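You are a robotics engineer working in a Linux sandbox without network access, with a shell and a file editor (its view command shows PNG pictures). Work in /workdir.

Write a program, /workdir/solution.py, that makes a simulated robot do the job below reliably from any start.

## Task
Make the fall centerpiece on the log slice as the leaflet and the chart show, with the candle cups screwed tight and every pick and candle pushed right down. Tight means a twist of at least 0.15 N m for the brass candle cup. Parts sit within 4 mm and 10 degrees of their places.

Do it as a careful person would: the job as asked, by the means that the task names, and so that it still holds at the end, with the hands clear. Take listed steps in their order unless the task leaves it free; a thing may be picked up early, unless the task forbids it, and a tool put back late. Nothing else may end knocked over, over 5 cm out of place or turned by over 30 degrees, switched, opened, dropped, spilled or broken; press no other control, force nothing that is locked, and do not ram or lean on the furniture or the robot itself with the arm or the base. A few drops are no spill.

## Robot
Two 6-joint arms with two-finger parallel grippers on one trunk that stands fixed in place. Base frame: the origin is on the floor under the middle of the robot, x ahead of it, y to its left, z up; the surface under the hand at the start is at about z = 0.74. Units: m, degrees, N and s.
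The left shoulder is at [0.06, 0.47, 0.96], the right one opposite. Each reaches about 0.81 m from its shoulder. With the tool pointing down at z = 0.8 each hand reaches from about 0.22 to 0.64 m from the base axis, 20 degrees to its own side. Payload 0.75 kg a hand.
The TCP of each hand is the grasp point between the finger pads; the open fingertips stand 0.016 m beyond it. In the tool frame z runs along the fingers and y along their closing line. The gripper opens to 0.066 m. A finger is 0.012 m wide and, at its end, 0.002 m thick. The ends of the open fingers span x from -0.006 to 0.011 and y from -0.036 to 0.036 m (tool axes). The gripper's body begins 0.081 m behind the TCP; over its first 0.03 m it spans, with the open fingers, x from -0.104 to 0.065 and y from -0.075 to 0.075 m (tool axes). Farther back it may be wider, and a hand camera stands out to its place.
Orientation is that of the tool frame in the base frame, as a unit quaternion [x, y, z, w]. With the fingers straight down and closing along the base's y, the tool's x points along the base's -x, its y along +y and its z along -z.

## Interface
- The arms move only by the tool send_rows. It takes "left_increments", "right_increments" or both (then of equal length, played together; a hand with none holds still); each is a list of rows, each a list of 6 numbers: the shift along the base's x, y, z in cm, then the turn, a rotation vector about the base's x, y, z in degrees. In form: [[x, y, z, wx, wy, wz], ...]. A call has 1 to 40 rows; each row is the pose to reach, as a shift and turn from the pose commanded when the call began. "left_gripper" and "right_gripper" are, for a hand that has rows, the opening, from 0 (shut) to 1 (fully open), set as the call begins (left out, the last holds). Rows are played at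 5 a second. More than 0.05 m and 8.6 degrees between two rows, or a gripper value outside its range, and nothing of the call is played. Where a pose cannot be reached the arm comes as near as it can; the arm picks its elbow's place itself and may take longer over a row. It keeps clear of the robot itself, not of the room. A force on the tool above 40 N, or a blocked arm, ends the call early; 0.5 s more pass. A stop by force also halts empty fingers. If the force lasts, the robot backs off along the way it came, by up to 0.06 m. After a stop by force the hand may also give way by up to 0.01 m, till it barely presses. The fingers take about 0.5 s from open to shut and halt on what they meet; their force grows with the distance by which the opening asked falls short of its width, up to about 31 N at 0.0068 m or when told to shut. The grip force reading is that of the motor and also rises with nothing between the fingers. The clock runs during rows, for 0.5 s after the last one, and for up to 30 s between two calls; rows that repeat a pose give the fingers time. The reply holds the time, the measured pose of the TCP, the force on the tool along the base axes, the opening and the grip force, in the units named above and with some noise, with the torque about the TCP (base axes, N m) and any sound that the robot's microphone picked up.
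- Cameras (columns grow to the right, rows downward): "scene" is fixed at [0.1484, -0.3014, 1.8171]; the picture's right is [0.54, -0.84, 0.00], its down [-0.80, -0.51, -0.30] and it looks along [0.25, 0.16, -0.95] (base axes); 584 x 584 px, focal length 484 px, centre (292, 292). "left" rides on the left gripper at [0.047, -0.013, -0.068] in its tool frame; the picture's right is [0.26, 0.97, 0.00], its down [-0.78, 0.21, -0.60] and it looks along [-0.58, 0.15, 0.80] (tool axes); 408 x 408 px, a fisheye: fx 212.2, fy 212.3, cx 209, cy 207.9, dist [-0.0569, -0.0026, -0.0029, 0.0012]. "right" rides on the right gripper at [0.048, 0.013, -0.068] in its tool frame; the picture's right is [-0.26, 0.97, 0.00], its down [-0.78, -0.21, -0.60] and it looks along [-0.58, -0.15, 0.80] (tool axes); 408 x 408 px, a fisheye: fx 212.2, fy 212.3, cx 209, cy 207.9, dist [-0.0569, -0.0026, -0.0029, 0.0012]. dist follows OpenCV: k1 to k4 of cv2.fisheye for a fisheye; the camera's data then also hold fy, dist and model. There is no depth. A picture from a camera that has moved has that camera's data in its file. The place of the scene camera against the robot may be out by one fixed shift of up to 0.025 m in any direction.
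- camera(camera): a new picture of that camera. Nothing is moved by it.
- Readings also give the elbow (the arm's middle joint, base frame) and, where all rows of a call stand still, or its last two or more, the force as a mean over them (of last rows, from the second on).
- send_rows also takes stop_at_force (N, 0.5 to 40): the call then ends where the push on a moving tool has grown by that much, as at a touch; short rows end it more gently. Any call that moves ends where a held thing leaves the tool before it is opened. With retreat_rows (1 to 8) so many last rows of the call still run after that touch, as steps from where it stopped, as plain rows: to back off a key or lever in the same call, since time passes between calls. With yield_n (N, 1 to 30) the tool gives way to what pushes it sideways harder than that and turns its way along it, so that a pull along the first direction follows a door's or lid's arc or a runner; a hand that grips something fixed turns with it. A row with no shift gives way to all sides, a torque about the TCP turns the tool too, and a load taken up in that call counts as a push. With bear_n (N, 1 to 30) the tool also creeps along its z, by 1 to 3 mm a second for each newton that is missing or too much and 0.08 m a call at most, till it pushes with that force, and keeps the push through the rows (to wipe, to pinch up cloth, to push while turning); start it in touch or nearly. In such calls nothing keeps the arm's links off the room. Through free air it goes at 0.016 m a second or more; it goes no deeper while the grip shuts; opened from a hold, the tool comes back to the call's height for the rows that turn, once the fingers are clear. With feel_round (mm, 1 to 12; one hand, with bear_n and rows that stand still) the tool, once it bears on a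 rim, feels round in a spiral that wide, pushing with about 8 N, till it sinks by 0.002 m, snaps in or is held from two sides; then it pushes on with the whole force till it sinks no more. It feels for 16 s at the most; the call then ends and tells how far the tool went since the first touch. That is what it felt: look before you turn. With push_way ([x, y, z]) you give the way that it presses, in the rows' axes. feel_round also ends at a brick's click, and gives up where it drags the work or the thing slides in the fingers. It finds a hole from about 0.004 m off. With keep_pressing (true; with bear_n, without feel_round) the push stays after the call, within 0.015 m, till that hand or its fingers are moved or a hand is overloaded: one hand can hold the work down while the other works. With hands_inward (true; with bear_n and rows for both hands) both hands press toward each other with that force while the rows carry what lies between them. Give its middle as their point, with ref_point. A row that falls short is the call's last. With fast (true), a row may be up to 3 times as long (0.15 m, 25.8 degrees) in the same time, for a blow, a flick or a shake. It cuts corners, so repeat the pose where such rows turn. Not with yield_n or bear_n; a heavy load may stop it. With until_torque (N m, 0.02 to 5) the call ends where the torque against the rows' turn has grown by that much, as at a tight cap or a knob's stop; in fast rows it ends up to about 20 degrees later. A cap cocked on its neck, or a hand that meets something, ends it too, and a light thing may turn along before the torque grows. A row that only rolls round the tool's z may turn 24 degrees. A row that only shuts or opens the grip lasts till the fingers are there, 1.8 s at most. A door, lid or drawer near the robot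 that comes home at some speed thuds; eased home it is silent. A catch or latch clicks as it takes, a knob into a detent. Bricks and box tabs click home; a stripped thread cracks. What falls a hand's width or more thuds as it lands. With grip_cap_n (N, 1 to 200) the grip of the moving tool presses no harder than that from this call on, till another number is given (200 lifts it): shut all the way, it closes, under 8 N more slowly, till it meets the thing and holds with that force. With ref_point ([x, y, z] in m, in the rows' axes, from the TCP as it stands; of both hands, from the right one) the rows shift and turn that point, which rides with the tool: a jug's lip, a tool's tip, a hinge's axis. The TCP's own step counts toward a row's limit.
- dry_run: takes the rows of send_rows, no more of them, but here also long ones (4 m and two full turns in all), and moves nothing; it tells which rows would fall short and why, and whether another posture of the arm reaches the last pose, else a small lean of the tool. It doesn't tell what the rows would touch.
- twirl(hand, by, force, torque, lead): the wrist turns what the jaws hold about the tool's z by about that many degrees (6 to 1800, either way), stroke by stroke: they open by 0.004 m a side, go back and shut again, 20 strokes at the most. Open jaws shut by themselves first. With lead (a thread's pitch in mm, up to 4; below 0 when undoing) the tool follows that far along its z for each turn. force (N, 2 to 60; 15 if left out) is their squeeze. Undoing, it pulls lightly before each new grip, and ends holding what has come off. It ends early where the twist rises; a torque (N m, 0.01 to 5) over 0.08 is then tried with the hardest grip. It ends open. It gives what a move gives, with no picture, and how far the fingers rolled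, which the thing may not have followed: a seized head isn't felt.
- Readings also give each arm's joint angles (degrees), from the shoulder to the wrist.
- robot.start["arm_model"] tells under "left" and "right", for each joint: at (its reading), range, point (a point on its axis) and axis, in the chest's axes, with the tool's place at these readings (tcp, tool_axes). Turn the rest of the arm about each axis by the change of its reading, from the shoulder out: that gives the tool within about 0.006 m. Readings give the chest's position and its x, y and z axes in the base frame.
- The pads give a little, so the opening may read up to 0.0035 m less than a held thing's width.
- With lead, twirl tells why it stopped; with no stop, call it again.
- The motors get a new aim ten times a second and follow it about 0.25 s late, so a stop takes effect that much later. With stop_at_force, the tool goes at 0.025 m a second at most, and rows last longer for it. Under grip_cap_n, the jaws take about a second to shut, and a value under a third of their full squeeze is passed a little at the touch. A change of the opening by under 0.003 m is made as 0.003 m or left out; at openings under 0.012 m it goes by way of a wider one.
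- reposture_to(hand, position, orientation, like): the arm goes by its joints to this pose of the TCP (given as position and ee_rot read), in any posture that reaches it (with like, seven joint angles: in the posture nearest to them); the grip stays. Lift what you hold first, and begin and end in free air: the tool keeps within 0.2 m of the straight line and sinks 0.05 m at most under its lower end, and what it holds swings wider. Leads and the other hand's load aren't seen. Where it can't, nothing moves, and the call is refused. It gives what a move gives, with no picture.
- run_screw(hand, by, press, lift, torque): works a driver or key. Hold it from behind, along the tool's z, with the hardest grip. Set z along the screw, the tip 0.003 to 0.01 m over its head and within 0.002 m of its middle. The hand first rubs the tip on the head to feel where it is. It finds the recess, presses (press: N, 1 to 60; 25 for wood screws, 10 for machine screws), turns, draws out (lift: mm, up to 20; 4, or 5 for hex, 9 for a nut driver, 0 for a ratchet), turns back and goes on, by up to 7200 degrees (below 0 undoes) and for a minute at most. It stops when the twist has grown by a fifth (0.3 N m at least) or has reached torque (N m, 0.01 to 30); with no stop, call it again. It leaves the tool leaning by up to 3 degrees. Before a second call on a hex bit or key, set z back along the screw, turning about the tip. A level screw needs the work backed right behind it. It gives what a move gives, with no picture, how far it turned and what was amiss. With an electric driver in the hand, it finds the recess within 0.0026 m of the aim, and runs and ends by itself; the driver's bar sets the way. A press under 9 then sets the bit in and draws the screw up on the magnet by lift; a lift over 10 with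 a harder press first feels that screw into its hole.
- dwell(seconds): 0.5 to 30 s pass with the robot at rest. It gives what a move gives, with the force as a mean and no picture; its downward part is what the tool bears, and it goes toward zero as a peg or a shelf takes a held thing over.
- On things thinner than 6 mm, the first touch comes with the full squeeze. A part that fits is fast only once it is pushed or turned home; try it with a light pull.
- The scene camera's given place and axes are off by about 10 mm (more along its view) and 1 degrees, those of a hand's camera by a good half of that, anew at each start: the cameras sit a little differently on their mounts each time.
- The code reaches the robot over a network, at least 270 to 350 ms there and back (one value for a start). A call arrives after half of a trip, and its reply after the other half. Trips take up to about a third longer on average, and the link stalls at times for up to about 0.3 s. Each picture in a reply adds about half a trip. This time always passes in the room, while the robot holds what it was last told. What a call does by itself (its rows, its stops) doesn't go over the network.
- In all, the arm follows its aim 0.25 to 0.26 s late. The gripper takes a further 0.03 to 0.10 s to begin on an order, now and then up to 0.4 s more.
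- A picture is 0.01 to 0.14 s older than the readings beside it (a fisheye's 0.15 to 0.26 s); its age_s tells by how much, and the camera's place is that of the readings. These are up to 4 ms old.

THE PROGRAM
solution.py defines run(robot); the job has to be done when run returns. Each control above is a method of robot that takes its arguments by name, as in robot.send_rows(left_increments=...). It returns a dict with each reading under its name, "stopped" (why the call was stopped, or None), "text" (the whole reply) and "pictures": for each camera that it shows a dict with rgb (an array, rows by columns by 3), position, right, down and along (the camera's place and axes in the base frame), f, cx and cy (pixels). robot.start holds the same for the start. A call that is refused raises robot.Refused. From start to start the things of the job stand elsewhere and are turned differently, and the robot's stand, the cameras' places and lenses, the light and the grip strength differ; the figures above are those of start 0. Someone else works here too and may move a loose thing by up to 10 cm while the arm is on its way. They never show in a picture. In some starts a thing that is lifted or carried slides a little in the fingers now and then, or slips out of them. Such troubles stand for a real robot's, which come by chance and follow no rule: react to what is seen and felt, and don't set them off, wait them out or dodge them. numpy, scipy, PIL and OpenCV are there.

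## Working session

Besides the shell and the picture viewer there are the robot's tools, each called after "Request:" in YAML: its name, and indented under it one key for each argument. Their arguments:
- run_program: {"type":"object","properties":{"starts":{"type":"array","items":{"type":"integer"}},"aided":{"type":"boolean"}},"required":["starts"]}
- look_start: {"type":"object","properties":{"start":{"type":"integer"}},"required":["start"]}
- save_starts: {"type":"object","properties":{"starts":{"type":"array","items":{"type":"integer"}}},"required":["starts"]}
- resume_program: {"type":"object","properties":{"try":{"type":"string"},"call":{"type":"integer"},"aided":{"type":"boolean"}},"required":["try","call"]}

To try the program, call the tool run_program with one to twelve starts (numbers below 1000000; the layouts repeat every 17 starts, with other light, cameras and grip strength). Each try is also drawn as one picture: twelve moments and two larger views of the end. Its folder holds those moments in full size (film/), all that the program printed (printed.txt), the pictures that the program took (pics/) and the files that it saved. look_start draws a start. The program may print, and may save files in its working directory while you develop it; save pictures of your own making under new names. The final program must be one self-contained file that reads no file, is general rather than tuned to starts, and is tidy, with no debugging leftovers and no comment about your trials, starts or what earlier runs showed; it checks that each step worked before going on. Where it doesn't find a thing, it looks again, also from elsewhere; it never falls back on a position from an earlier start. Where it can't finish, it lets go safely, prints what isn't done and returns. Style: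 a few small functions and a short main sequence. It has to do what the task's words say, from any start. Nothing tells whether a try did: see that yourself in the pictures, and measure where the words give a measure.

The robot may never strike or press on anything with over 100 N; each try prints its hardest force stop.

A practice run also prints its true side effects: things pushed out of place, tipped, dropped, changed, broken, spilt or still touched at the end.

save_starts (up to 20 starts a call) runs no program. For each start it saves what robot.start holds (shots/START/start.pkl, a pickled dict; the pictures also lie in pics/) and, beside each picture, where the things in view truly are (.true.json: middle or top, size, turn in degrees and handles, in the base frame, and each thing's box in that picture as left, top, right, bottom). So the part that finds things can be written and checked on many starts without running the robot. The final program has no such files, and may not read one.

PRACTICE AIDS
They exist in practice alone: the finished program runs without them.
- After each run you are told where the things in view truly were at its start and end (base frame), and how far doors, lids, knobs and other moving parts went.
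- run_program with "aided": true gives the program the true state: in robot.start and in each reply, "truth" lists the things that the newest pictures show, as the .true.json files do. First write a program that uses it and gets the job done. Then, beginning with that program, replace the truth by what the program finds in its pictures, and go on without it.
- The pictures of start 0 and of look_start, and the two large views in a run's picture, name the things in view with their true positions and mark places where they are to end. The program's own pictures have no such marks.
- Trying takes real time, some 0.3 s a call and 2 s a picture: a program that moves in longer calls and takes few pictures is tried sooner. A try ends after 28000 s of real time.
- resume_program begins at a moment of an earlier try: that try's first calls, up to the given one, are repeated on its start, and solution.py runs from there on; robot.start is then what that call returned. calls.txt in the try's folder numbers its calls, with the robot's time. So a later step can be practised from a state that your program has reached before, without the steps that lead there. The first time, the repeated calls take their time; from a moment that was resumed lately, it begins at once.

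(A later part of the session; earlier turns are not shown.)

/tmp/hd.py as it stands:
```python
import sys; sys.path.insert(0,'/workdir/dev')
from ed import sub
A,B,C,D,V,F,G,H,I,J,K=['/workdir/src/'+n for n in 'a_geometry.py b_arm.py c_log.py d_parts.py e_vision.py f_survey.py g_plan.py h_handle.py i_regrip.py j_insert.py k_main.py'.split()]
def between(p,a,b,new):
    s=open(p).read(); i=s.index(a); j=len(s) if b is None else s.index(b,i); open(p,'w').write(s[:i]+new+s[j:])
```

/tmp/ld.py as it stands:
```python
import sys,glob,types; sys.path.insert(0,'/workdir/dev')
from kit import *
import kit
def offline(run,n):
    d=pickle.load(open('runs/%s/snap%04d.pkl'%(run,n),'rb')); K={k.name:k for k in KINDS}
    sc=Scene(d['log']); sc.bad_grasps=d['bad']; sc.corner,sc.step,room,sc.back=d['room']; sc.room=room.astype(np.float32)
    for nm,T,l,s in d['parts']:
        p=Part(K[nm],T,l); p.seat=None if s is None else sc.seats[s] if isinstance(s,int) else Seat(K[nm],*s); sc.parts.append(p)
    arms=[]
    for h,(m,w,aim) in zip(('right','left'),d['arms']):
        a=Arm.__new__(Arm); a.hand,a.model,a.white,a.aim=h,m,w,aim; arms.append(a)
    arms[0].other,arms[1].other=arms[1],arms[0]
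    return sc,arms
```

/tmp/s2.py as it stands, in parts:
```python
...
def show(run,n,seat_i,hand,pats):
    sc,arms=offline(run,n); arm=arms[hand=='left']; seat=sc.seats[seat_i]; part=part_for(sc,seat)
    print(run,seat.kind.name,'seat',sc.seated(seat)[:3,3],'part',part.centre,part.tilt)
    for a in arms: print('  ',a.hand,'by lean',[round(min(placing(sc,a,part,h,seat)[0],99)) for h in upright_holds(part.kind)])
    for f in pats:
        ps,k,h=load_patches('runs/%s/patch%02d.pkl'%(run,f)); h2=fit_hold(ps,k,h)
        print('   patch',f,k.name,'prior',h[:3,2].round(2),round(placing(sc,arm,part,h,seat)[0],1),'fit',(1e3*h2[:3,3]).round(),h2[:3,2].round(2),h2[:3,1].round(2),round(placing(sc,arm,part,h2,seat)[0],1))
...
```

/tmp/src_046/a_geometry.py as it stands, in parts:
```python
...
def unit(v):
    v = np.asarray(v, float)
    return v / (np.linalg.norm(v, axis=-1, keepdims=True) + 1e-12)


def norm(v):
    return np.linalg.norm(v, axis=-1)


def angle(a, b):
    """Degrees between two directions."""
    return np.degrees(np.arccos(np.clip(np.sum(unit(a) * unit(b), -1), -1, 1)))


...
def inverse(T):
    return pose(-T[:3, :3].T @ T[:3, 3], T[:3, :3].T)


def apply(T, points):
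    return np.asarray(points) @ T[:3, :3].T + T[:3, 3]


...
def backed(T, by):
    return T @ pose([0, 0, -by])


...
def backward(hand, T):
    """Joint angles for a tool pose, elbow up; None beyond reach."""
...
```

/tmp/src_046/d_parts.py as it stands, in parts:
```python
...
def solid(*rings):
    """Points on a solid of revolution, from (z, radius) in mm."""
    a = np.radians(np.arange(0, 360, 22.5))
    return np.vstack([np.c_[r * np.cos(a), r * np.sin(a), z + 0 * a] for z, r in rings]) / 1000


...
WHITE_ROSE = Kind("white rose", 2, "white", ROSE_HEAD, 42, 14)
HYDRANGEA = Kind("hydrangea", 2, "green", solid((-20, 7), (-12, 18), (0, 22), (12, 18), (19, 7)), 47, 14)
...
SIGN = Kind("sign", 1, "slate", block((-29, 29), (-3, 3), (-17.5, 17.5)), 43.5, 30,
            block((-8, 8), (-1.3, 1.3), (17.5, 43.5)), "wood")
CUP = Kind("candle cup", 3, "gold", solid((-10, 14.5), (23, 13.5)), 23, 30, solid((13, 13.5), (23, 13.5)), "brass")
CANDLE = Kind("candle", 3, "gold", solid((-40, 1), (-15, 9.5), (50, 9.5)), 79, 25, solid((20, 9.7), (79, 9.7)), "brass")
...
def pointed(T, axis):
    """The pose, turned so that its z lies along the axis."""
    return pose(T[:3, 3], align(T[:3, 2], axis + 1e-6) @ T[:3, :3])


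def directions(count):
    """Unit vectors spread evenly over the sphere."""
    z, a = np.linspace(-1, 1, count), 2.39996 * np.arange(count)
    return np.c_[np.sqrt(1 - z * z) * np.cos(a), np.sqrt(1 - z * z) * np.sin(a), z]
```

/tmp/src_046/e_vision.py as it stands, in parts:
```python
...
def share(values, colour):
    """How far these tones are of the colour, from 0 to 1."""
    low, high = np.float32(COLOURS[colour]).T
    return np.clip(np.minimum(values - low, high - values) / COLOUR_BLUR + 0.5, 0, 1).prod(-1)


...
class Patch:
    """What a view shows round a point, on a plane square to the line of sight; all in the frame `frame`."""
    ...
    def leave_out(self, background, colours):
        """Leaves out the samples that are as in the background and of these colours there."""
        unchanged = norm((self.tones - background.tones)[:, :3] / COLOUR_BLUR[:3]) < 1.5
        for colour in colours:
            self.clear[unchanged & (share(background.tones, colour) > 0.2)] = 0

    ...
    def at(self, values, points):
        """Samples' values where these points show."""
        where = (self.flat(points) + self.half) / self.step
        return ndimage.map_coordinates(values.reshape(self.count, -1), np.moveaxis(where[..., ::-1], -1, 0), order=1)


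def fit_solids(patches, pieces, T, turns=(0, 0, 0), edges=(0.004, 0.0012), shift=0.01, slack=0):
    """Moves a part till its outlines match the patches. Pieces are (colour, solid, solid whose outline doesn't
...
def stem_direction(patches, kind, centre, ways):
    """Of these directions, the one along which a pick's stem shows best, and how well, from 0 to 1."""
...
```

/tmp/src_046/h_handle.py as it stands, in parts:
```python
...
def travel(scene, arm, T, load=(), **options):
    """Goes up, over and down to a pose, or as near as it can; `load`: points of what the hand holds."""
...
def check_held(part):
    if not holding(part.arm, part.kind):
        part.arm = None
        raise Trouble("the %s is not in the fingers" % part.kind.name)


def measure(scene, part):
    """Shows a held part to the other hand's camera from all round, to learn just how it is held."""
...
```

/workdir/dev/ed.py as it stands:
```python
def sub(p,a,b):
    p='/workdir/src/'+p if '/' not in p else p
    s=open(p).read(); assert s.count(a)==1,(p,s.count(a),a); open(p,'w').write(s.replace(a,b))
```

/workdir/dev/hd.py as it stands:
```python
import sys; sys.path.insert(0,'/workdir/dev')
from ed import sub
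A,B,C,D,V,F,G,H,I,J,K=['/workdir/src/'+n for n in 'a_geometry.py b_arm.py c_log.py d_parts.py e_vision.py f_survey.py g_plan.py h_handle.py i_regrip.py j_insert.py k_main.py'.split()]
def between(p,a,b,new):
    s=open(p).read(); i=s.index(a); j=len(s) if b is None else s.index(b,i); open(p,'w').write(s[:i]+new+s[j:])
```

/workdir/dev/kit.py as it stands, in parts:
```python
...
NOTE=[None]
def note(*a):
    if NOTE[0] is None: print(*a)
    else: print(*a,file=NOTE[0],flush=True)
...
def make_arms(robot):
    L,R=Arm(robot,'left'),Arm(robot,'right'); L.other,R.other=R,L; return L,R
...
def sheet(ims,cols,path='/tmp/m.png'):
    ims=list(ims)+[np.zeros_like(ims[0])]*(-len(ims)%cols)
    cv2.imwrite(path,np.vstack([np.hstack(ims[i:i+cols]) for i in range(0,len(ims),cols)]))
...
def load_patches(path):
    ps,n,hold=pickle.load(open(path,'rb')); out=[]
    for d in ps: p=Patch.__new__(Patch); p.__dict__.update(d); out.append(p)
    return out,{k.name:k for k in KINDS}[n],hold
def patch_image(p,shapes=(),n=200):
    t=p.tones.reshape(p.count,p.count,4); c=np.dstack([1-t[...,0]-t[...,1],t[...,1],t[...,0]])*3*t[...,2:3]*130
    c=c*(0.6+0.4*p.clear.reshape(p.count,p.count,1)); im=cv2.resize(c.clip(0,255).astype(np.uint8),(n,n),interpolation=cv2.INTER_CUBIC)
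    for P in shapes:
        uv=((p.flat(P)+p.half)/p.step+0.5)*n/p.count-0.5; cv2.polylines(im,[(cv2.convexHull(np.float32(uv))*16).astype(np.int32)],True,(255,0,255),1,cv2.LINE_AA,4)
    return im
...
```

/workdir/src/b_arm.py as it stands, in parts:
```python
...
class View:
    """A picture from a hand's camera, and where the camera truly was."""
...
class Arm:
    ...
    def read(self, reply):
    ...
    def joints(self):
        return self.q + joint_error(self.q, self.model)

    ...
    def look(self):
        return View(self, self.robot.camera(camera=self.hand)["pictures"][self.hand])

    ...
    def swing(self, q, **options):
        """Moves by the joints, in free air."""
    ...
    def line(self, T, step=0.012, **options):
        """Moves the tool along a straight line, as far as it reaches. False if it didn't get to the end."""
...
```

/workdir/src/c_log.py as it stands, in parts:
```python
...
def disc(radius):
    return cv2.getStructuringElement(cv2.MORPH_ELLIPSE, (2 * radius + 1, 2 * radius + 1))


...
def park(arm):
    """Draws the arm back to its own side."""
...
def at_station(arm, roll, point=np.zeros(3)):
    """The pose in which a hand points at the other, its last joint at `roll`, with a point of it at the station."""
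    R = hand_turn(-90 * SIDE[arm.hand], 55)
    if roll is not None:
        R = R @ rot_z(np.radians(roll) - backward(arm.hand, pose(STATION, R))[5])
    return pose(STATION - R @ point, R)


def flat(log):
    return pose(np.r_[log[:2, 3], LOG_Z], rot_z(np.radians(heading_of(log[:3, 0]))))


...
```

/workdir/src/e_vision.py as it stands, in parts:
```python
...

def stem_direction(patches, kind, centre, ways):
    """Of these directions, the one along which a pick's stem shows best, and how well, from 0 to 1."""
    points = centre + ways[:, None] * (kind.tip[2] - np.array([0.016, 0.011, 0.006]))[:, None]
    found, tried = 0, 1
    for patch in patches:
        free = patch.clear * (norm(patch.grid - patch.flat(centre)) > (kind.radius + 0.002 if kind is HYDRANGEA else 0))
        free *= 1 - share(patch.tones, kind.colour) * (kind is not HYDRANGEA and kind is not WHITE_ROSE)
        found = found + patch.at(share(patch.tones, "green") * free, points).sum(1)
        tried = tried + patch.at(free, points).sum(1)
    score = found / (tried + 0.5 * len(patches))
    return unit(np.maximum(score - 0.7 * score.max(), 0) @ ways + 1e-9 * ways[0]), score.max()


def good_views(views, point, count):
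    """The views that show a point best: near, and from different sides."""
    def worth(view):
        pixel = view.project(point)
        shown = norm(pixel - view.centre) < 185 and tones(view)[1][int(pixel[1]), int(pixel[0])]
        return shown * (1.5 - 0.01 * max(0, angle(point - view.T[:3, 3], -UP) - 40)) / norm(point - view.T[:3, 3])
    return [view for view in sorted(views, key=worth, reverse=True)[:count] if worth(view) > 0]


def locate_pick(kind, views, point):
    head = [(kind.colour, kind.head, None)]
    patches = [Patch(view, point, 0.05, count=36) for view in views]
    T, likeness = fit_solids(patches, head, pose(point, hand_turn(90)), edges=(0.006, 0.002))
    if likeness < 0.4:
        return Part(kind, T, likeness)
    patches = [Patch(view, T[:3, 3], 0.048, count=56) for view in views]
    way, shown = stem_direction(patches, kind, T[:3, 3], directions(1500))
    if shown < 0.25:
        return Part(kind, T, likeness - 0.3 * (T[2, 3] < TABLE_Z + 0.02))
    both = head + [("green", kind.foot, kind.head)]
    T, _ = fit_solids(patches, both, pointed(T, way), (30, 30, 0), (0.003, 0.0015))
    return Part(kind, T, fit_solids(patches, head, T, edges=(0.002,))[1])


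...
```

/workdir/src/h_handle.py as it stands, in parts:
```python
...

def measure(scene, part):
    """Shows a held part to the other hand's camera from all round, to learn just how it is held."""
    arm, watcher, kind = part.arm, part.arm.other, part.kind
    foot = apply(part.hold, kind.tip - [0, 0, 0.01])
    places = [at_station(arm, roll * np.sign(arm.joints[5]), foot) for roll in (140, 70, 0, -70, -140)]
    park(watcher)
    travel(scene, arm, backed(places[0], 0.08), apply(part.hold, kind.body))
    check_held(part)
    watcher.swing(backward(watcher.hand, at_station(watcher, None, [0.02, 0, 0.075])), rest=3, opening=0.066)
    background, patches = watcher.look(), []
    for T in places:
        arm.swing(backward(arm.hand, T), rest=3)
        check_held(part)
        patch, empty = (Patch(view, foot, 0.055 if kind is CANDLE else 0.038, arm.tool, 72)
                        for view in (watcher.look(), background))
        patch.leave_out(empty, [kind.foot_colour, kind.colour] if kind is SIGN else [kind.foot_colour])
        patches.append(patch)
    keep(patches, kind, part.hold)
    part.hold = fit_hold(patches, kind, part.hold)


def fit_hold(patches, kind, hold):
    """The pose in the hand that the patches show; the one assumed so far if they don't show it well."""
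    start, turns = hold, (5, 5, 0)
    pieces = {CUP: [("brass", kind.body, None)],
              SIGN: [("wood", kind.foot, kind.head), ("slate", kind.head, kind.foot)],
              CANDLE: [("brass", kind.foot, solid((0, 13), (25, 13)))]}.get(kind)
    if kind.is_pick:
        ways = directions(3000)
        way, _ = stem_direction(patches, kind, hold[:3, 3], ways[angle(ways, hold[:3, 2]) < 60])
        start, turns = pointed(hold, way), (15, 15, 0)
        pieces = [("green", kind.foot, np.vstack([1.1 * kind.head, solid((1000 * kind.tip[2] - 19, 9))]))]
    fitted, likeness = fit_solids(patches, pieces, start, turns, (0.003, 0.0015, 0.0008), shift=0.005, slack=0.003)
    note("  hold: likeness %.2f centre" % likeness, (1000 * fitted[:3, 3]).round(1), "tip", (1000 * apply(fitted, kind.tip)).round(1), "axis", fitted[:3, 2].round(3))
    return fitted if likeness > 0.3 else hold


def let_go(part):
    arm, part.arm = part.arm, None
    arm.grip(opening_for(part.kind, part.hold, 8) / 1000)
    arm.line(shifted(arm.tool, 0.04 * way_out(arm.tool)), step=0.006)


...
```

```bash
cd /workdir; python3 - <<'EOF'
exec(open('/workdir/dev/hd.py').read())
between(V,'def stem_direction','def good_views','''def stem_direction(patches, kind, centre):
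    """The direction in which a pick's stem shows best; None if it doesn't show. Broad green is no stem."""
    ways = directions(3000)
    points = centre + ways[:, None] * (kind.tip[2] - np.array([0.016, 0.011, 0.006]))[:, None]
    found, tried = 0, 1 + 0.5 * len(patches)
    for patch in patches:
        green = share(patch.tones, "green")
        gap, width, margin = (disc(round(size / patch.step)) for size in (0.002, 0.006, 0.009))
        broad = cv2.dilate(cv2.erode(cv2.morphologyEx(green.reshape(patch.count, -1), cv2.MORPH_CLOSE, gap), width), margin)
        free = patch.clear * (broad.ravel() < 0.3)
        if kind is HYDRANGEA:
            free *= norm(patch.grid - patch.flat(centre)) > kind.radius + 0.002
        elif kind is not WHITE_ROSE:
            free *= 1 - share(patch.tones, kind.colour)
        found = found + patch.at(green * free, points).sum(1)
        tried = tried + patch.at(free, points).sum(1)
    score = found / tried
    note("   stem %.2f" % score.max())
    return unit(np.maximum(score - 0.7 * score.max(), 0) @ ways) if score.max() > 0.18 else None


''')
sub(V,'''    way, shown = stem_direction(patches, kind, T[:3, 3], directions(1500))
    if shown < 0.25:
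''','''    way = stem_direction(patches, kind, T[:3, 3])
    if way is None:
''')
between(H,'def measure','def let_go','''def measure(scene, part):
    """Shows a held part to the other hand's camera from all round, to learn just how it is held."""
    arm, watcher, kind = part.arm, part.arm.other, part.kind
    foot = apply(part.hold, kind.tip - [0, 0, 0.01])
    places = [at_station(arm, roll * np.sign(arm.joints[5]), foot) for roll in (140, 70, 0, -70, -140)]
    park(watcher)
    travel(scene, arm, backed(places[0], 0.08), apply(part.hold, kind.body))
    check_held(part)
    watcher.swing(backward(watcher.hand, at_station(watcher, None, [0.02, 0, 0.075])), rest=3, opening=0.066)
    background, sights = watcher.look(), []
    for T in places:
        arm.swing(backward(arm.hand, T), rest=3)
        check_held(part)
        sights.append((watcher.look(), arm.tool))
    part.hold = fit_hold(background, sights, kind, part.hold)


def fit_hold(background, sights, kind, hold):
    """The pose in the hand that these (view, tool's pose) show; the one assumed so far if they don't show it well."""
    def patches(point, half):
        pairs = [[Patch(view, point, half, tool, 72) for view in (shown, background)] for shown, tool in sights]
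        for patch, empty in pairs:
            patch.leave_out(empty, [kind.foot_colour, kind.colour] if kind is SIGN else [kind.foot_colour])
        return [patch for patch, _ in pairs]

    start, turns = hold, (5, 5, 0)
    pieces = {CUP: [("brass", kind.body, None)],
              SIGN: [("wood", kind.foot, kind.head), ("slate", kind.head, kind.foot)],
              CANDLE: [("brass", kind.foot, solid((0, 13), (25, 13)))]}.get(kind)
    if kind.is_pick:
        way = stem_direction(patches(hold[:3, 3], 0.052), kind, hold[:3, 3])
        start, turns = hold if way is None else pointed(hold, way), (15, 15, 0)
        pieces = [("green", kind.foot, np.vstack([1.1 * kind.head, solid((1000 * kind.tip[2] - 19, 9))]))]
    fitted, likeness = fit_solids(patches(apply(start, kind.tip - [0, 0, 0.01]), 0.055 if kind is CANDLE else 0.038),
                                  pieces, start, turns, (0.003, 0.0015, 0.0008), shift=0.005, slack=0.003)
    note("  hold: likeness %.2f centre" % likeness, (1000 * fitted[:3, 3]).round(1), "tip", (1000 * apply(fitted, kind.tip)).round(1), "axis", fitted[:3, 2].round(3))
    return fitted if likeness > 0.3 else hold


''')
EOF
cat > /tmp/mh.py <<'EOF'
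exec(open('/tmp/ld.py').read())
import json,os,io,re
def all_views(run):
    start,lg=pickle.load(open('runs/%s/log.pkl'%run,'rb'))
    d=pickle.load(open(sorted(glob.glob('runs/%s/snap*.pkl'%run))[0],'rb'))
    L,R=make_arms(types.SimpleNamespace(start=start)); arms={'left':L,'right':R}
    for a,(m,w,aim) in zip((R,L),d['arms']): a.model,a.white=m,w
    fs=sorted(glob.glob('runs/%s/pics/*.png'%run),key=lambda f:int(os.path.basename(f).split('_')[0]))[3:]
    out=[]
    for i,(name,k,r) in enumerate(lg):
        if 'left_joint angles' in r and name!='camera': L.read(r); R.read(r)
        if name=='camera':
            if len(out)>=len(fs): break
            f=fs[len(out)][:-4]
            p=json.load(open(f+'.json')); p['rgb']=None
            v=View(arms[k['camera']],p); v.file=f+'.png'; v.call=i+1; v.other_tool=v.arm.other.tool; out.append(v)
    return out
def load(v):
    if v.rgb is None: v.rgb=cv2.imread(v.file)[...,::-1].copy()
    return v
if __name__=='__main__':
  for run in sys.argv[1:]:
    vs=all_views(run); eyes=np.array([apply(inverse(v.other_tool),v.T[:3,3]) for v in vs])
    old=[l for l in open('runs/%s/notes.txt'%run) if l.startswith('  hold:')]
    last=0; diffs=[]
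    for f,l in zip(sorted(glob.glob('runs/%s/patch*.pkl'%run)),old):
        ps,kind,hold=load_patches(f)
        e=np.array([p.eye for p in ps]); c=[norm(eyes[i:i+5]-e).max() if i>last else 9 for i in range(len(vs)-5)]
        i=int(np.argmin(c))
        if c[i]>0.0005: print(run,f,'no match',c[i]); continue
        last=i
        if not kind.is_pick: continue
        kit.NOTE[0]=io.StringIO()
        new=fit_hold(load(vs[i-1]),[(load(v),v.other_tool) for v in vs[i:i+5]],kind,hold)
        t=kit.NOTE[0].getvalue(); lk=float(re.search(r'likeness (\S+)',t)[1]); sh=float(re.search(r'stem (\S+)',t)[1])
        lo=float(re.search(r'likeness (\S+)',l)[1]); tip=np.array(re.search(r'tip \[(.*?)\]',l)[1].split(),float)
        d=norm(1000*apply(new,kind.tip)-tip); diffs.append((d,sh,lk-lo))
        if d>0.7 or lk<0.4 or sh<0.3: print(run,f[-6:-4],kind.name,'old %.2f new %.2f stem %.2f d %.1f turn %d'%(lo,lk,sh,d,angle(new[:3,2],hold[:3,2])),new[:3,2].round(2))
    print(run,len(diffs),np.median(diffs,0).round(2),flush=True)
EOF
(python3 /tmp/mh.py 049_start179 049_start172 049_start173 049_start180 049_start186 > /tmp/o1 2>&1 & python3 /tmp/mh.py 049_start182 049_start311 049_start331 049_start341 049_start343 049_start351 > /tmp/o2 2>&1; wait); cat /tmp/o1 /tmp/o2
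```

```text
049_start179 09 red rose old 0.94 new -0.00 stem 0.42 d 12.2 turn 0 [-0.45 -0.79  0.41]
049_start179 20 pine cone old -0.08 new 0.98 stem 0.76 d 47.6 turn 114 [-0.07 -0.01  1.  ]
049_start179 21 pine cone old -0.07 new 0.97 stem 0.79 d 48.0 turn 113 [-0.08 -0.01  1.  ]
049_start179 22 pine cone old 0.12 new 0.97 stem 0.81 d 47.2 turn 112 [-0.1  -0.01  1.  ]
049_start179 23 pine cone old 0.07 new 0.98 stem 0.78 d 48.6 turn 112 [-0.1 -0.   1. ]
049_start179 24 pine cone old 0.06 new 0.98 stem 0.81 d 50.2 turn 113 [-0.08  0.05  1.  ]
049_start179 25 pine cone old -0.05 new 0.97 stem 0.78 d 50.0 turn 112 [-0.11  0.03  0.99]
049_start179 24 [0.26 0.75 0.01]
049_start172 14 red rose old 0.93 new 0.00 stem 0.56 d 9.4 turn 0 [-0.87  0.49 -0.1 ]
049_start172 16 [0.19 0.68 0.  ]
049_start173 07 pumpkin old 0.88 new 0.90 stem 0.46 d 3.5 turn 16 [-0.56 -0.01 -0.83]
049_start173 14 [0.21 0.78 0.01]
049_start180 16 [0.13 0.78 0.  ]
049_start186 15 [0.19 0.74 0.  ]
049_start182 13 red rose old 0.92 new 0.00 stem 0.55 d 10.8 turn 0 [-0.66  0.66  0.35]
049_start182 21 pine cone old 0.01 new 0.97 stem 0.80 d 44.2 turn 117 [-0.2   0.02  0.98]
049_start182 22 pine cone old -0.06 new 0.98 stem 0.80 d 45.9 turn 116 [-0.21  0.02  0.98]
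049_start182 23 pine cone old -0.05 new 0.98 stem 0.81 d 44.9 turn 116 [-0.21  0.03  0.98]
049_start182 24 pine cone old -0.04 new 0.97 stem 0.80 d 44.7 turn 117 [-0.2   0.03  0.98]
049_start182 25 pine cone old -0.04 new 0.97 stem 0.80 d 44.6 turn 116 [-0.21  0.03  0.98]
049_start182 26 pine cone old -0.05 new 0.97 stem 0.81 d 44.3 turn 115 [-0.23  0.03  0.97]
049_start182 25 [0.19 0.75 0.  ]
049_start311 10 red rose old 0.77 new 0.00 stem 0.46 d 9.5 turn 0 [-0.85 -0.5  -0.16]
049_start311 11 red rose old 0.00 new 0.00 stem 0.38 d 9.1 turn 0 [-0.87 -0.49 -0.1 ]
049_start311 12 red rose old 0.67 new 0.00 stem 0.42 d 10.0 turn 0 [-0.87 -0.49 -0.1 ]
049_start311 15 [0.17 0.63 0.  ]
049_start331 12 red rose old 0.87 new 0.00 stem 0.46 d 12.2 turn 0 [-0.48  0.84  0.26]
049_start331 16 [0.16 0.74 0.  ]
049_start341 13 red rose old 0.95 new 0.27 stem 0.59 d 9.0 turn 0 [-0.52 -0.09  0.85]
049_start341 16 [0.16 0.72 0.  ]
049_start343 13 [0.19 0.79 0.  ]
049_start351 14 [0.13 0.8  0.  ]
```

```bash
cd /workdir; cat > /tmp/mh2.py <<'EOF'
exec(open('/tmp/mh.py').read().split("if __name__")[0])
def case(run,num):
    vs=all_views(run); eyes=np.array([apply(inverse(v.other_tool),v.T[:3,3]) for v in vs])
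    ps,kind,hold=load_patches('runs/%s/patch%02d.pkl'%(run,num))
    e=np.array([p.eye for p in ps]); i=int(np.argmin([norm(eyes[i:i+5]-e).max() for i in range(len(vs)-5)]))
    return load(vs[i-1]),[(load(v),v.other_tool) for v in vs[i:i+5]],kind,hold
if __name__=='__main__':
  ims=[]
  for run,num in (('049_start179',9),('049_start172',14),('049_start311',11),('049_start341',13)):
    bg,sights,kind,hold=case(run,num)
    ps=[]
    for v,tool in sights:
        p,e=(Patch(x,hold[:3,3],0.052,tool,72) for x in (v,bg)); p.leave_out(e,['green']); ps.append(p)
    way=stem_direction(ps,kind,hold[:3,3]); print(way,hold[:3,2])
    ims+=[patch_image(p,[apply(pointed(hold,way),kind.foot),apply(hold,kind.head)],240) for p in ps]
  sheet(ims,5)
EOF
python3 /tmp/mh2.py
```

```text
   stem 0.42
[ 0.3515 -0.8449 -0.4032] [-0.4544 -0.7898  0.4119]
   stem 0.56
[ 0.2072  0.5247 -0.8256] [-0.8681  0.4854 -0.1036]
   stem 0.38
[ 0.3642 -0.296  -0.8831] [-0.8673 -0.4872 -0.1026]
   stem 0.59
[-0.9717  0.0995  0.2143] [-0.5207 -0.0933  0.8486]
```

View /tmp/m.png

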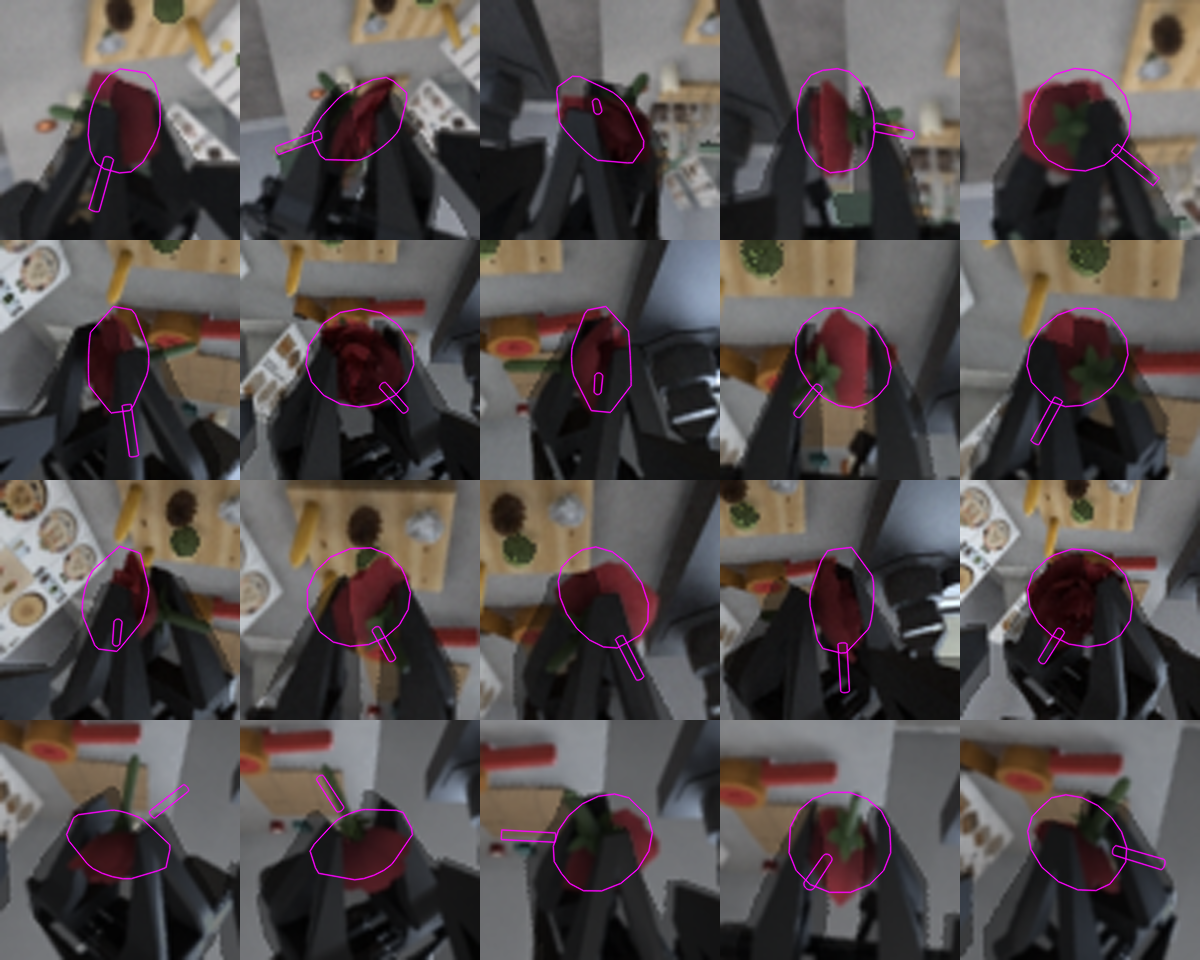

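```bash
cd /workdir; python3 - <<'EOF'
exec(open('/workdir/dev/hd.py').read())
sub(V,'''def stem_direction(patches, kind, centre):
    """The direction in which a pick's stem shows best; None if it doesn't show. Broad green is no stem."""
    ways = directions(3000)
''','''def stem_direction(patches, kind, centre, ways):
    """Of these directions, the one in which a pick's stem shows best; None if it doesn't show. Broad green is no stem."""
''')
sub(V,'''    return unit(np.maximum(score - 0.7 * score.max(), 0) @ ways) if score.max() > 0.18 else None
''','''    weights = np.maximum(score - 0.7 * score.max(), 0) * (angle(ways, ways[score.argmax()]) < 30)
    return unit(weights @ ways) if score.max() > 0.18 else None
''')
sub(V,"way = stem_direction(patches, kind, T[:3, 3])","way = stem_direction(patches, kind, T[:3, 3], directions(1500))")
between(H,'    start, turns = hold, (5, 5, 0)','def let_go','''    starts, turns = [hold], (5, 5, 0)
    pieces = {CUP: [("brass", kind.body, None)],
              SIGN: [("wood", kind.foot, kind.head), ("slate", kind.head, kind.foot)],
              CANDLE: [("brass", kind.foot, solid((0, 13), (25, 13)))]}.get(kind)
    if kind.is_pick:
        wide, ways = patches(hold[:3, 3], 0.052), directions(3000)
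        stems = [stem_direction(wide, kind, hold[:3, 3], ways[angle(ways, hold[:3, 2]) < limit]) for limit in (45, 180)]
        starts, turns = [pointed(hold, way) for way in stems if way is not None] + [hold], (15, 15, 0)
        pieces = [("green", kind.foot, np.vstack([1.1 * kind.head, solid((1000 * kind.tip[2] - 19, 9))]))]
    for start in starts:
        near = patches(apply(start, kind.tip - [0, 0, 0.01]), 0.055 if kind is CANDLE else 0.038)
        fitted, likeness = fit_solids(near, pieces, start, turns, (0.003, 0.0015, 0.0008), shift=0.005, slack=0.003)
        note("  hold: likeness %.2f centre" % likeness, (1000 * fitted[:3, 3]).round(1), "tip", (1000 * apply(fitted, kind.tip)).round(1), "axis", fitted[:3, 2].round(3))
        if likeness > 0.3:
            return fitted
    return hold


''')
EOF
sed -i "s/lk=float(re.search(r'likeness (\\\\S+)',t)\[1\])/lk=float(re.findall(r'likeness (\\\\S+)',t)[-1])/" /tmp/mh.py; grep -c findall /tmp/mh.py
(python3 /tmp/mh.py 049_start179 049_start172 049_start173 049_start180 049_start186 > /tmp/o1 2>&1 & python3 /tmp/mh.py 049_start182 049_start311 049_start331 049_start341 049_start343 049_start351 > /tmp/o2 2>&1; wait); cat /tmp/o1 /tmp/o2
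```

```text
1
049_start179 20 pine cone old -0.08 new 0.98 stem 0.00 d 47.6 turn 114 [-0.07 -0.01  1.  ]
049_start179 21 pine cone old -0.07 new 0.97 stem 0.00 d 48.0 turn 113 [-0.08 -0.01  1.  ]
049_start179 22 pine cone old 0.12 new 0.97 stem 0.00 d 47.2 turn 112 [-0.1  -0.01  1.  ]
049_start179 23 pine cone old 0.07 new 0.98 stem 0.00 d 48.6 turn 112 [-0.1 -0.   1. ]
049_start179 24 pine cone old 0.06 new 0.98 stem 0.00 d 50.2 turn 113 [-0.08  0.05  1.  ]
049_start179 25 pine cone old -0.05 new 0.97 stem 0.00 d 50.0 turn 112 [-0.11  0.03  0.99]
049_start179 24 [0.22 0.66 0.01]
049_start172 16 [0.19 0.68 0.  ]
049_start173 07 pumpkin old 0.88 new 0.91 stem 0.46 d 4.6 turn 18 [-0.53 -0.01 -0.85]
049_start173 14 [0.21 0.78 0.01]
049_start180 16 [0.13 0.78 0.  ]
049_start186 15 [0.19 0.74 0.  ]
049_start182 21 pine cone old 0.01 new 0.97 stem 0.06 d 44.2 turn 117 [-0.2   0.02  0.98]
049_start182 22 pine cone old -0.06 new 0.98 stem 0.00 d 45.9 turn 116 [-0.21  0.02  0.98]
049_start182 23 pine cone old -0.05 new 0.98 stem 0.00 d 44.9 turn 116 [-0.21  0.03  0.98]
049_start182 24 pine cone old -0.04 new 0.97 stem 0.00 d 44.7 turn 117 [-0.2   0.03  0.98]
049_start182 25 pine cone old -0.04 new 0.97 stem 0.01 d 44.6 turn 116 [-0.21  0.03  0.98]
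049_start182 26 pine cone old -0.05 new 0.97 stem 0.00 d 44.3 turn 115 [-0.23  0.03  0.97]
049_start182 25 [0.17 0.7  0.  ]
049_start311 10 red rose old 0.77 new 0.62 stem 0.29 d 9.9 turn 13 [-0.71 -0.66 -0.26]
049_start311 11 red rose old 0.00 new 0.00 stem 0.37 d 9.1 turn 0 [-0.87 -0.49 -0.1 ]
049_start311 15 [0.17 0.63 0.  ]
049_start331 16 [0.16 0.74 0.  ]
049_start341 16 [0.15 0.72 0.  ]
049_start343 13 [0.19 0.79 0.  ]
049_start351 14 [0.13 0.8  0.  ]
```

```bash
cd /workdir; awk '/^  hold:/{n++} n>=9&&n<=14' runs/049_start311/notes.txt | cut -c1-170 | grep -v "slack\|poke\|holes" | head -60; echo; awk '/^  hold:/{n++} n>=7&&n<=8' runs/049_start173/notes.txt | cut -c1-170 | head -20
```

```text
  hold: likeness 0.96 centre [-3.2 -0.6  1.9] tip [-4.8 -2.7 43.8] axis [-0.037 -0.051  0.998]
  cost 0.4 least 0.0
  pushed [ -0.1  -0.7 -17.8] p [ 400.4 -130.4  798.3] tilt 4.0 F [-3.  -2.9  9.5] Tq [-0.15, 0.11, 0.0] w 0.021 12.7 
  there: likeness 0.93 change [0.6 0.6 0.2]
  DONE red rose [ 403. -131.  794.] 
SNAP 1155 t=2550 cpu=58
plan red rose left  [ inf 51.7 63.7 64.8 70. ]
  there: likeness 0.95 change [ 1.5 -0.4  0.1]
  at part p [194.2 396.7 757.6] tilt 25.0 F [-1.  -1.1  1.5] Tq [0.0, 0.01, 0.01] w 0.061 0.0 
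  gripped p [195.3 397.  756.8] tilt 24.7 F [0.7 0.8 0.2] Tq [0.03, 0.02, 0.04] w 0.0374 5.6 
  lifted p [194.3 397.5 796.7] tilt 25.1 F [ 1.6  0.1 -2. ] Tq [-0.03, -0.05, -0.03] w 0.031 4.1 
  pre [1.4 0.5 4.4] [-0.855 -0.495 -0.155]
  hold: likeness 0.77 centre [9.2 5.3 4.6] tip [-27.2 -15.2   0.3] axis [-0.867 -0.487 -0.103]
  cost 443.8 least 0.0
  regrip 7.829221495759393 0.7499999999951925
  taker off [-1.  -0.6  0.9] p [ 307.1  -20.1 1014.2] tilt 55.5 F [1.3 1.8 1. ] Tq [0.0, -0.03, -0.06] w 0.0186 0.2 
  taker missed p [ 305.2  -20.4 1014.4] tilt 55.2 F [0.8 2.2 0.6] Tq [0.0, -0.04, -0.01] w 0.0 0.0 
  hold: likeness 0.00 centre [15.7  8.1  3.7] tip [-23.4  -7.4   3. ] axis [-0.929 -0.369 -0.018]
  cost 443.8 least 0.0
  regrip 8.41805279999052 0.749999999995194
  taker off [0.1 0.3 1.1] p [ 309.8  -19.8 1018.2] tilt 54.7 F [ 0.1 -0.1  0.6] Tq [0.04, 0.01, -0.02] w 0.0182 0.1 
  taker missed p [ 311.5  -20.2 1017.5] tilt 54.6 F [-0.1 -0.5  1.1] Tq [0.02, 0.05, -0.01] w 0.0 19.3 
  hold: likeness 0.67 centre [9.9 4.4 2.9] tip [-22.2 -21.3  -5.9] axis [-0.764 -0.611 -0.208]
  cost 495.3 least 0.0
  regrip 15.924536080999182 2.6730617719294972e-12
  taker off [ 4.2  4.3 -2.4] p [ 362.4  -16.  1017.7] tilt 62.8 F [ 0.2 -2.8  2.4] Tq [0.0, 0.01, 0.06] w 0.0174 0.0 
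  taker shut p [ 360.3  -14.7 1015.4] tilt 62.5 F [ 1.8 -2.7  2.8] Tq [0.04, 0.04, 0.09] w 0.0021 13.8 
  settled giver 0.0280 p [ 359.6  -14.5 1015.4] tilt 62.5 F [ 1.5 -3.7  1.1] Tq [-0.02, -0.01, 0.06] w 0.0019 13.8 
  taker off [ 1.5 -0.9  1.7] p [330.2   8.2 987.1] tilt 56.8 F [-0.4 -0.7  0.5] Tq [-0.05, 0.0, 0.05] w 0.064 0.1 
  taker shut p [330.9   8.1 987.1] tilt 57.1 F [ 1.7 -2.1  0.3] Tq [0.03, 0.06, -0.06] w 0.0198 12.9 
  settled giver 0.0026 p [330.3   8.8 987.4] tilt 56.8 F [ 0.7 -0.5  0. ] Tq [0.0, -0.03, 0.04] w 0.0206 14.3 
  hold: likeness 0.93 centre [-0.7 -0.7  5.6] tip [ 5.5 -0.2 47.1] axis [0.149 0.013 0.989]
  cost 0.9 least 0.0
  pushed [  1.1  -0.6 -19.4] p [428.3  91.5 799.9] tilt 9.2 F [-0.6  1.4 10.1] Tq [0.04, 0.01, -0.03] w 0.0218 15.3 
  there: likeness 0.93 change [0.8 0.3 0.1]
  DONE red rose [427.  90. 794.] 
SNAP 1308 t=2972 cpu=78
plan white rose right  [ 0. inf]
  there: likeness 0.78 change [ 0.  -0.2  0.1]
  at part p [ 318.6 -323.4  795. ] tilt 0.3 F [0.2 0.3 1.2] Tq [-0.02, 0.08, 0.02] w 0.0658 0.0 
  gripped p [ 318.9 -323.6  794.5] tilt 0.4 F [ 0.5 -0.8  8.8] Tq [-0.08, 0.02, -0.05] w 0.0354 9.7 
  lifted p [ 317.1 -324.1  833.2] tilt 0.7 F [ 0.1  0.1 -1.9] Tq [0.0, -0.05, 0.02] w 0.023 13.0 
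  pre [0.6 0.3 1.8] [-0.002  0.004  1.   ]
  hold: likeness 0.94 centre [0.8 0.6 2.9] tip [ 3.2  0.4 44.8] axis [ 0.057 -0.005  0.998]
  cost 0.3 least 0.0
  pushed [  0.1   0.4 -18.4] p [260.6 -67.7 798.4] tilt 3.4 F [ 0.2 -0.6 12.6] Tq [-0.16, 0.09, 0.03] w 0.0234 13.4 
  there: likeness 0.61 change [-2.5 -3.1  2. ]
  DONE white rose [261. -68. 794.] 
SNAP 1364 t=3107 cpu=85
plan white rose left  [21.6  0. ]
  there: likeness 0.70 change [ 0.5 -0.2 -0. ]
  at part p [325.3 193.8 799.4] tilt 0.2 F [0.3 0.1 0.2] Tq [0.03, 0.08, -0.05] w 0.0656 0.1 
  gripped p [324.8 193.7 798.6] tilt 0.1 F [0.3 1.5 6.7] Tq [0.06, -0.04, -0.05] w 0.0347 9.8 
  lifted p [324.6 193.9 839.5] tilt 0.6 F [ 0.  -0.2 -1.8] Tq [-0.06, 0.0, -0.04] w 0.0237 11.6 
  pre [-0.5 -0.2  2.6] [-0.     0.003  1.   ]

  hold: likeness 0.88 centre [-3.1  0.   1.9] tip [-28.7   0.3 -28.8] axis [-0.641  0.008 -0.767]
  cost inf least 0.0
  regrip 19.86199005824049 2.6730617719294972e-12
  taker off [ 2.  -1.5  0.9] p [ 334.6   -1.  1025.3] tilt 52.2 F [ 2.  -3.2  0.4] Tq [0.01, 0.04, 0.02] w 0.0179 0.0 
  taker shut p [ 333.6   -0.7 1025.3] tilt 52.2 F [ 0.  -3.6 -0.5] Tq [-0.1, 0.05, 0.08] w 0.0047 31.6 
  settled giver 0.0402 p [ 333.8   -0.5 1025.6] tilt 52.1 F [ 1.6 -1.5 -0.4] Tq [0.03, 0.11, -0.08] w 0.0047 31.0 
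  taker off [-0.6  0.   1.8] p [330.7  -2.8 988.7] tilt 57.4 F [ 1.7  1.5 -0.6] Tq [0.0, 0.02, 0.03] w 0.0611 0.1 
  taker shut p [329.9  -2.7 988.5] tilt 57.6 F [2.4 1.2 1. ] Tq [-0.02, -0.06, -0.12] w 0.0396 22.7 
  settled giver 0.0055 p [329.5  -2.8 988.8] tilt 57.6 F [ 1.2  0.5 -0.4] Tq [-0.05, -0.01, -0.06] w 0.0396 22.6 
   slack 0.7 mm
  hold: likeness 0.96 centre [-1.3  0.2  0.7] tip [ 1.  -0.3 40.6] axis [ 0.059 -0.012  0.998]
  cost 0.4 least 0.0
  holes [1 2 3 4 6] [-0.7  0.2 -0.2]
  poke [  0.1   0.8 -11.6] p [ 312.3 -153.6  801. ] tilt 3.5 F [-0.5 -0.1  0.8] Tq [-0.03, 0.0, -0.01] w 0.0395 22.4 
  pushed [  0.1   0.4 -19.7] p [ 312.2 -154.1  792.8] tilt 3.6 F [-1.6 -1.5  9.5] Tq [-0.1, 0.1, -0.01] w 0.0394 21.8 
  there: likeness 0.95 change [ 0.3 -0.5  0.3]
  DONE pumpkin [ 313. -156.  792.] 
SNAP 1144 t=2550 cpu=79
plan pumpkin left  [inf  0.]
  there: likeness 0.94 change [-0.6  0.3  0.2]
```

```bash
cd /workdir; cat > /tmp/tb.py <<'EOF'
import cv2,json,numpy as np,sys
ims=[]
for run in sys.argv[1:]:
    f='runs/%s/pics/000_scene'%run; d=json.load(open(f+'.json')); im=cv2.imread(f+'.png')
    xs=np.arange(1.1,-0.1,-0.004); ys=np.arange(1.0,-1.0,-0.004)
    P=np.zeros((len(xs),len(ys),3)); P[...,0]=xs[:,None]; P[...,1]=ys[None]; P[...,2]=0.74
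    p=(P-d['position'])@np.array([d['right'],d['down'],d['along']]).T
    uv=(p[...,:2]/p[...,2:]*d['f']+[d['cx'],d['cy']]).astype(np.float32)
    o=cv2.remap(im,uv[...,0],uv[...,1],cv2.INTER_LINEAR)
    for y in (-0.6,-0.3,0,0.3,0.6): cv2.line(o,(int((1-y)/0.004),0),(int((1-y)/0.004),300),(255,0,255),1)
    for x in (0.2,0.5,0.8): cv2.line(o,(0,int((1.1-x)/0.004)),(500,int((1.1-x)/0.004)),(255,0,255),1)
    ims.append(o)
cv2.imwrite('/tmp/m.png',np.vstack([np.hstack(ims[:2]),np.hstack(ims[2:])]))
EOF
python3 /tmp/tb.py 049_start179 049_start182 049_start171 049_start311
```

```text
(no output)
```

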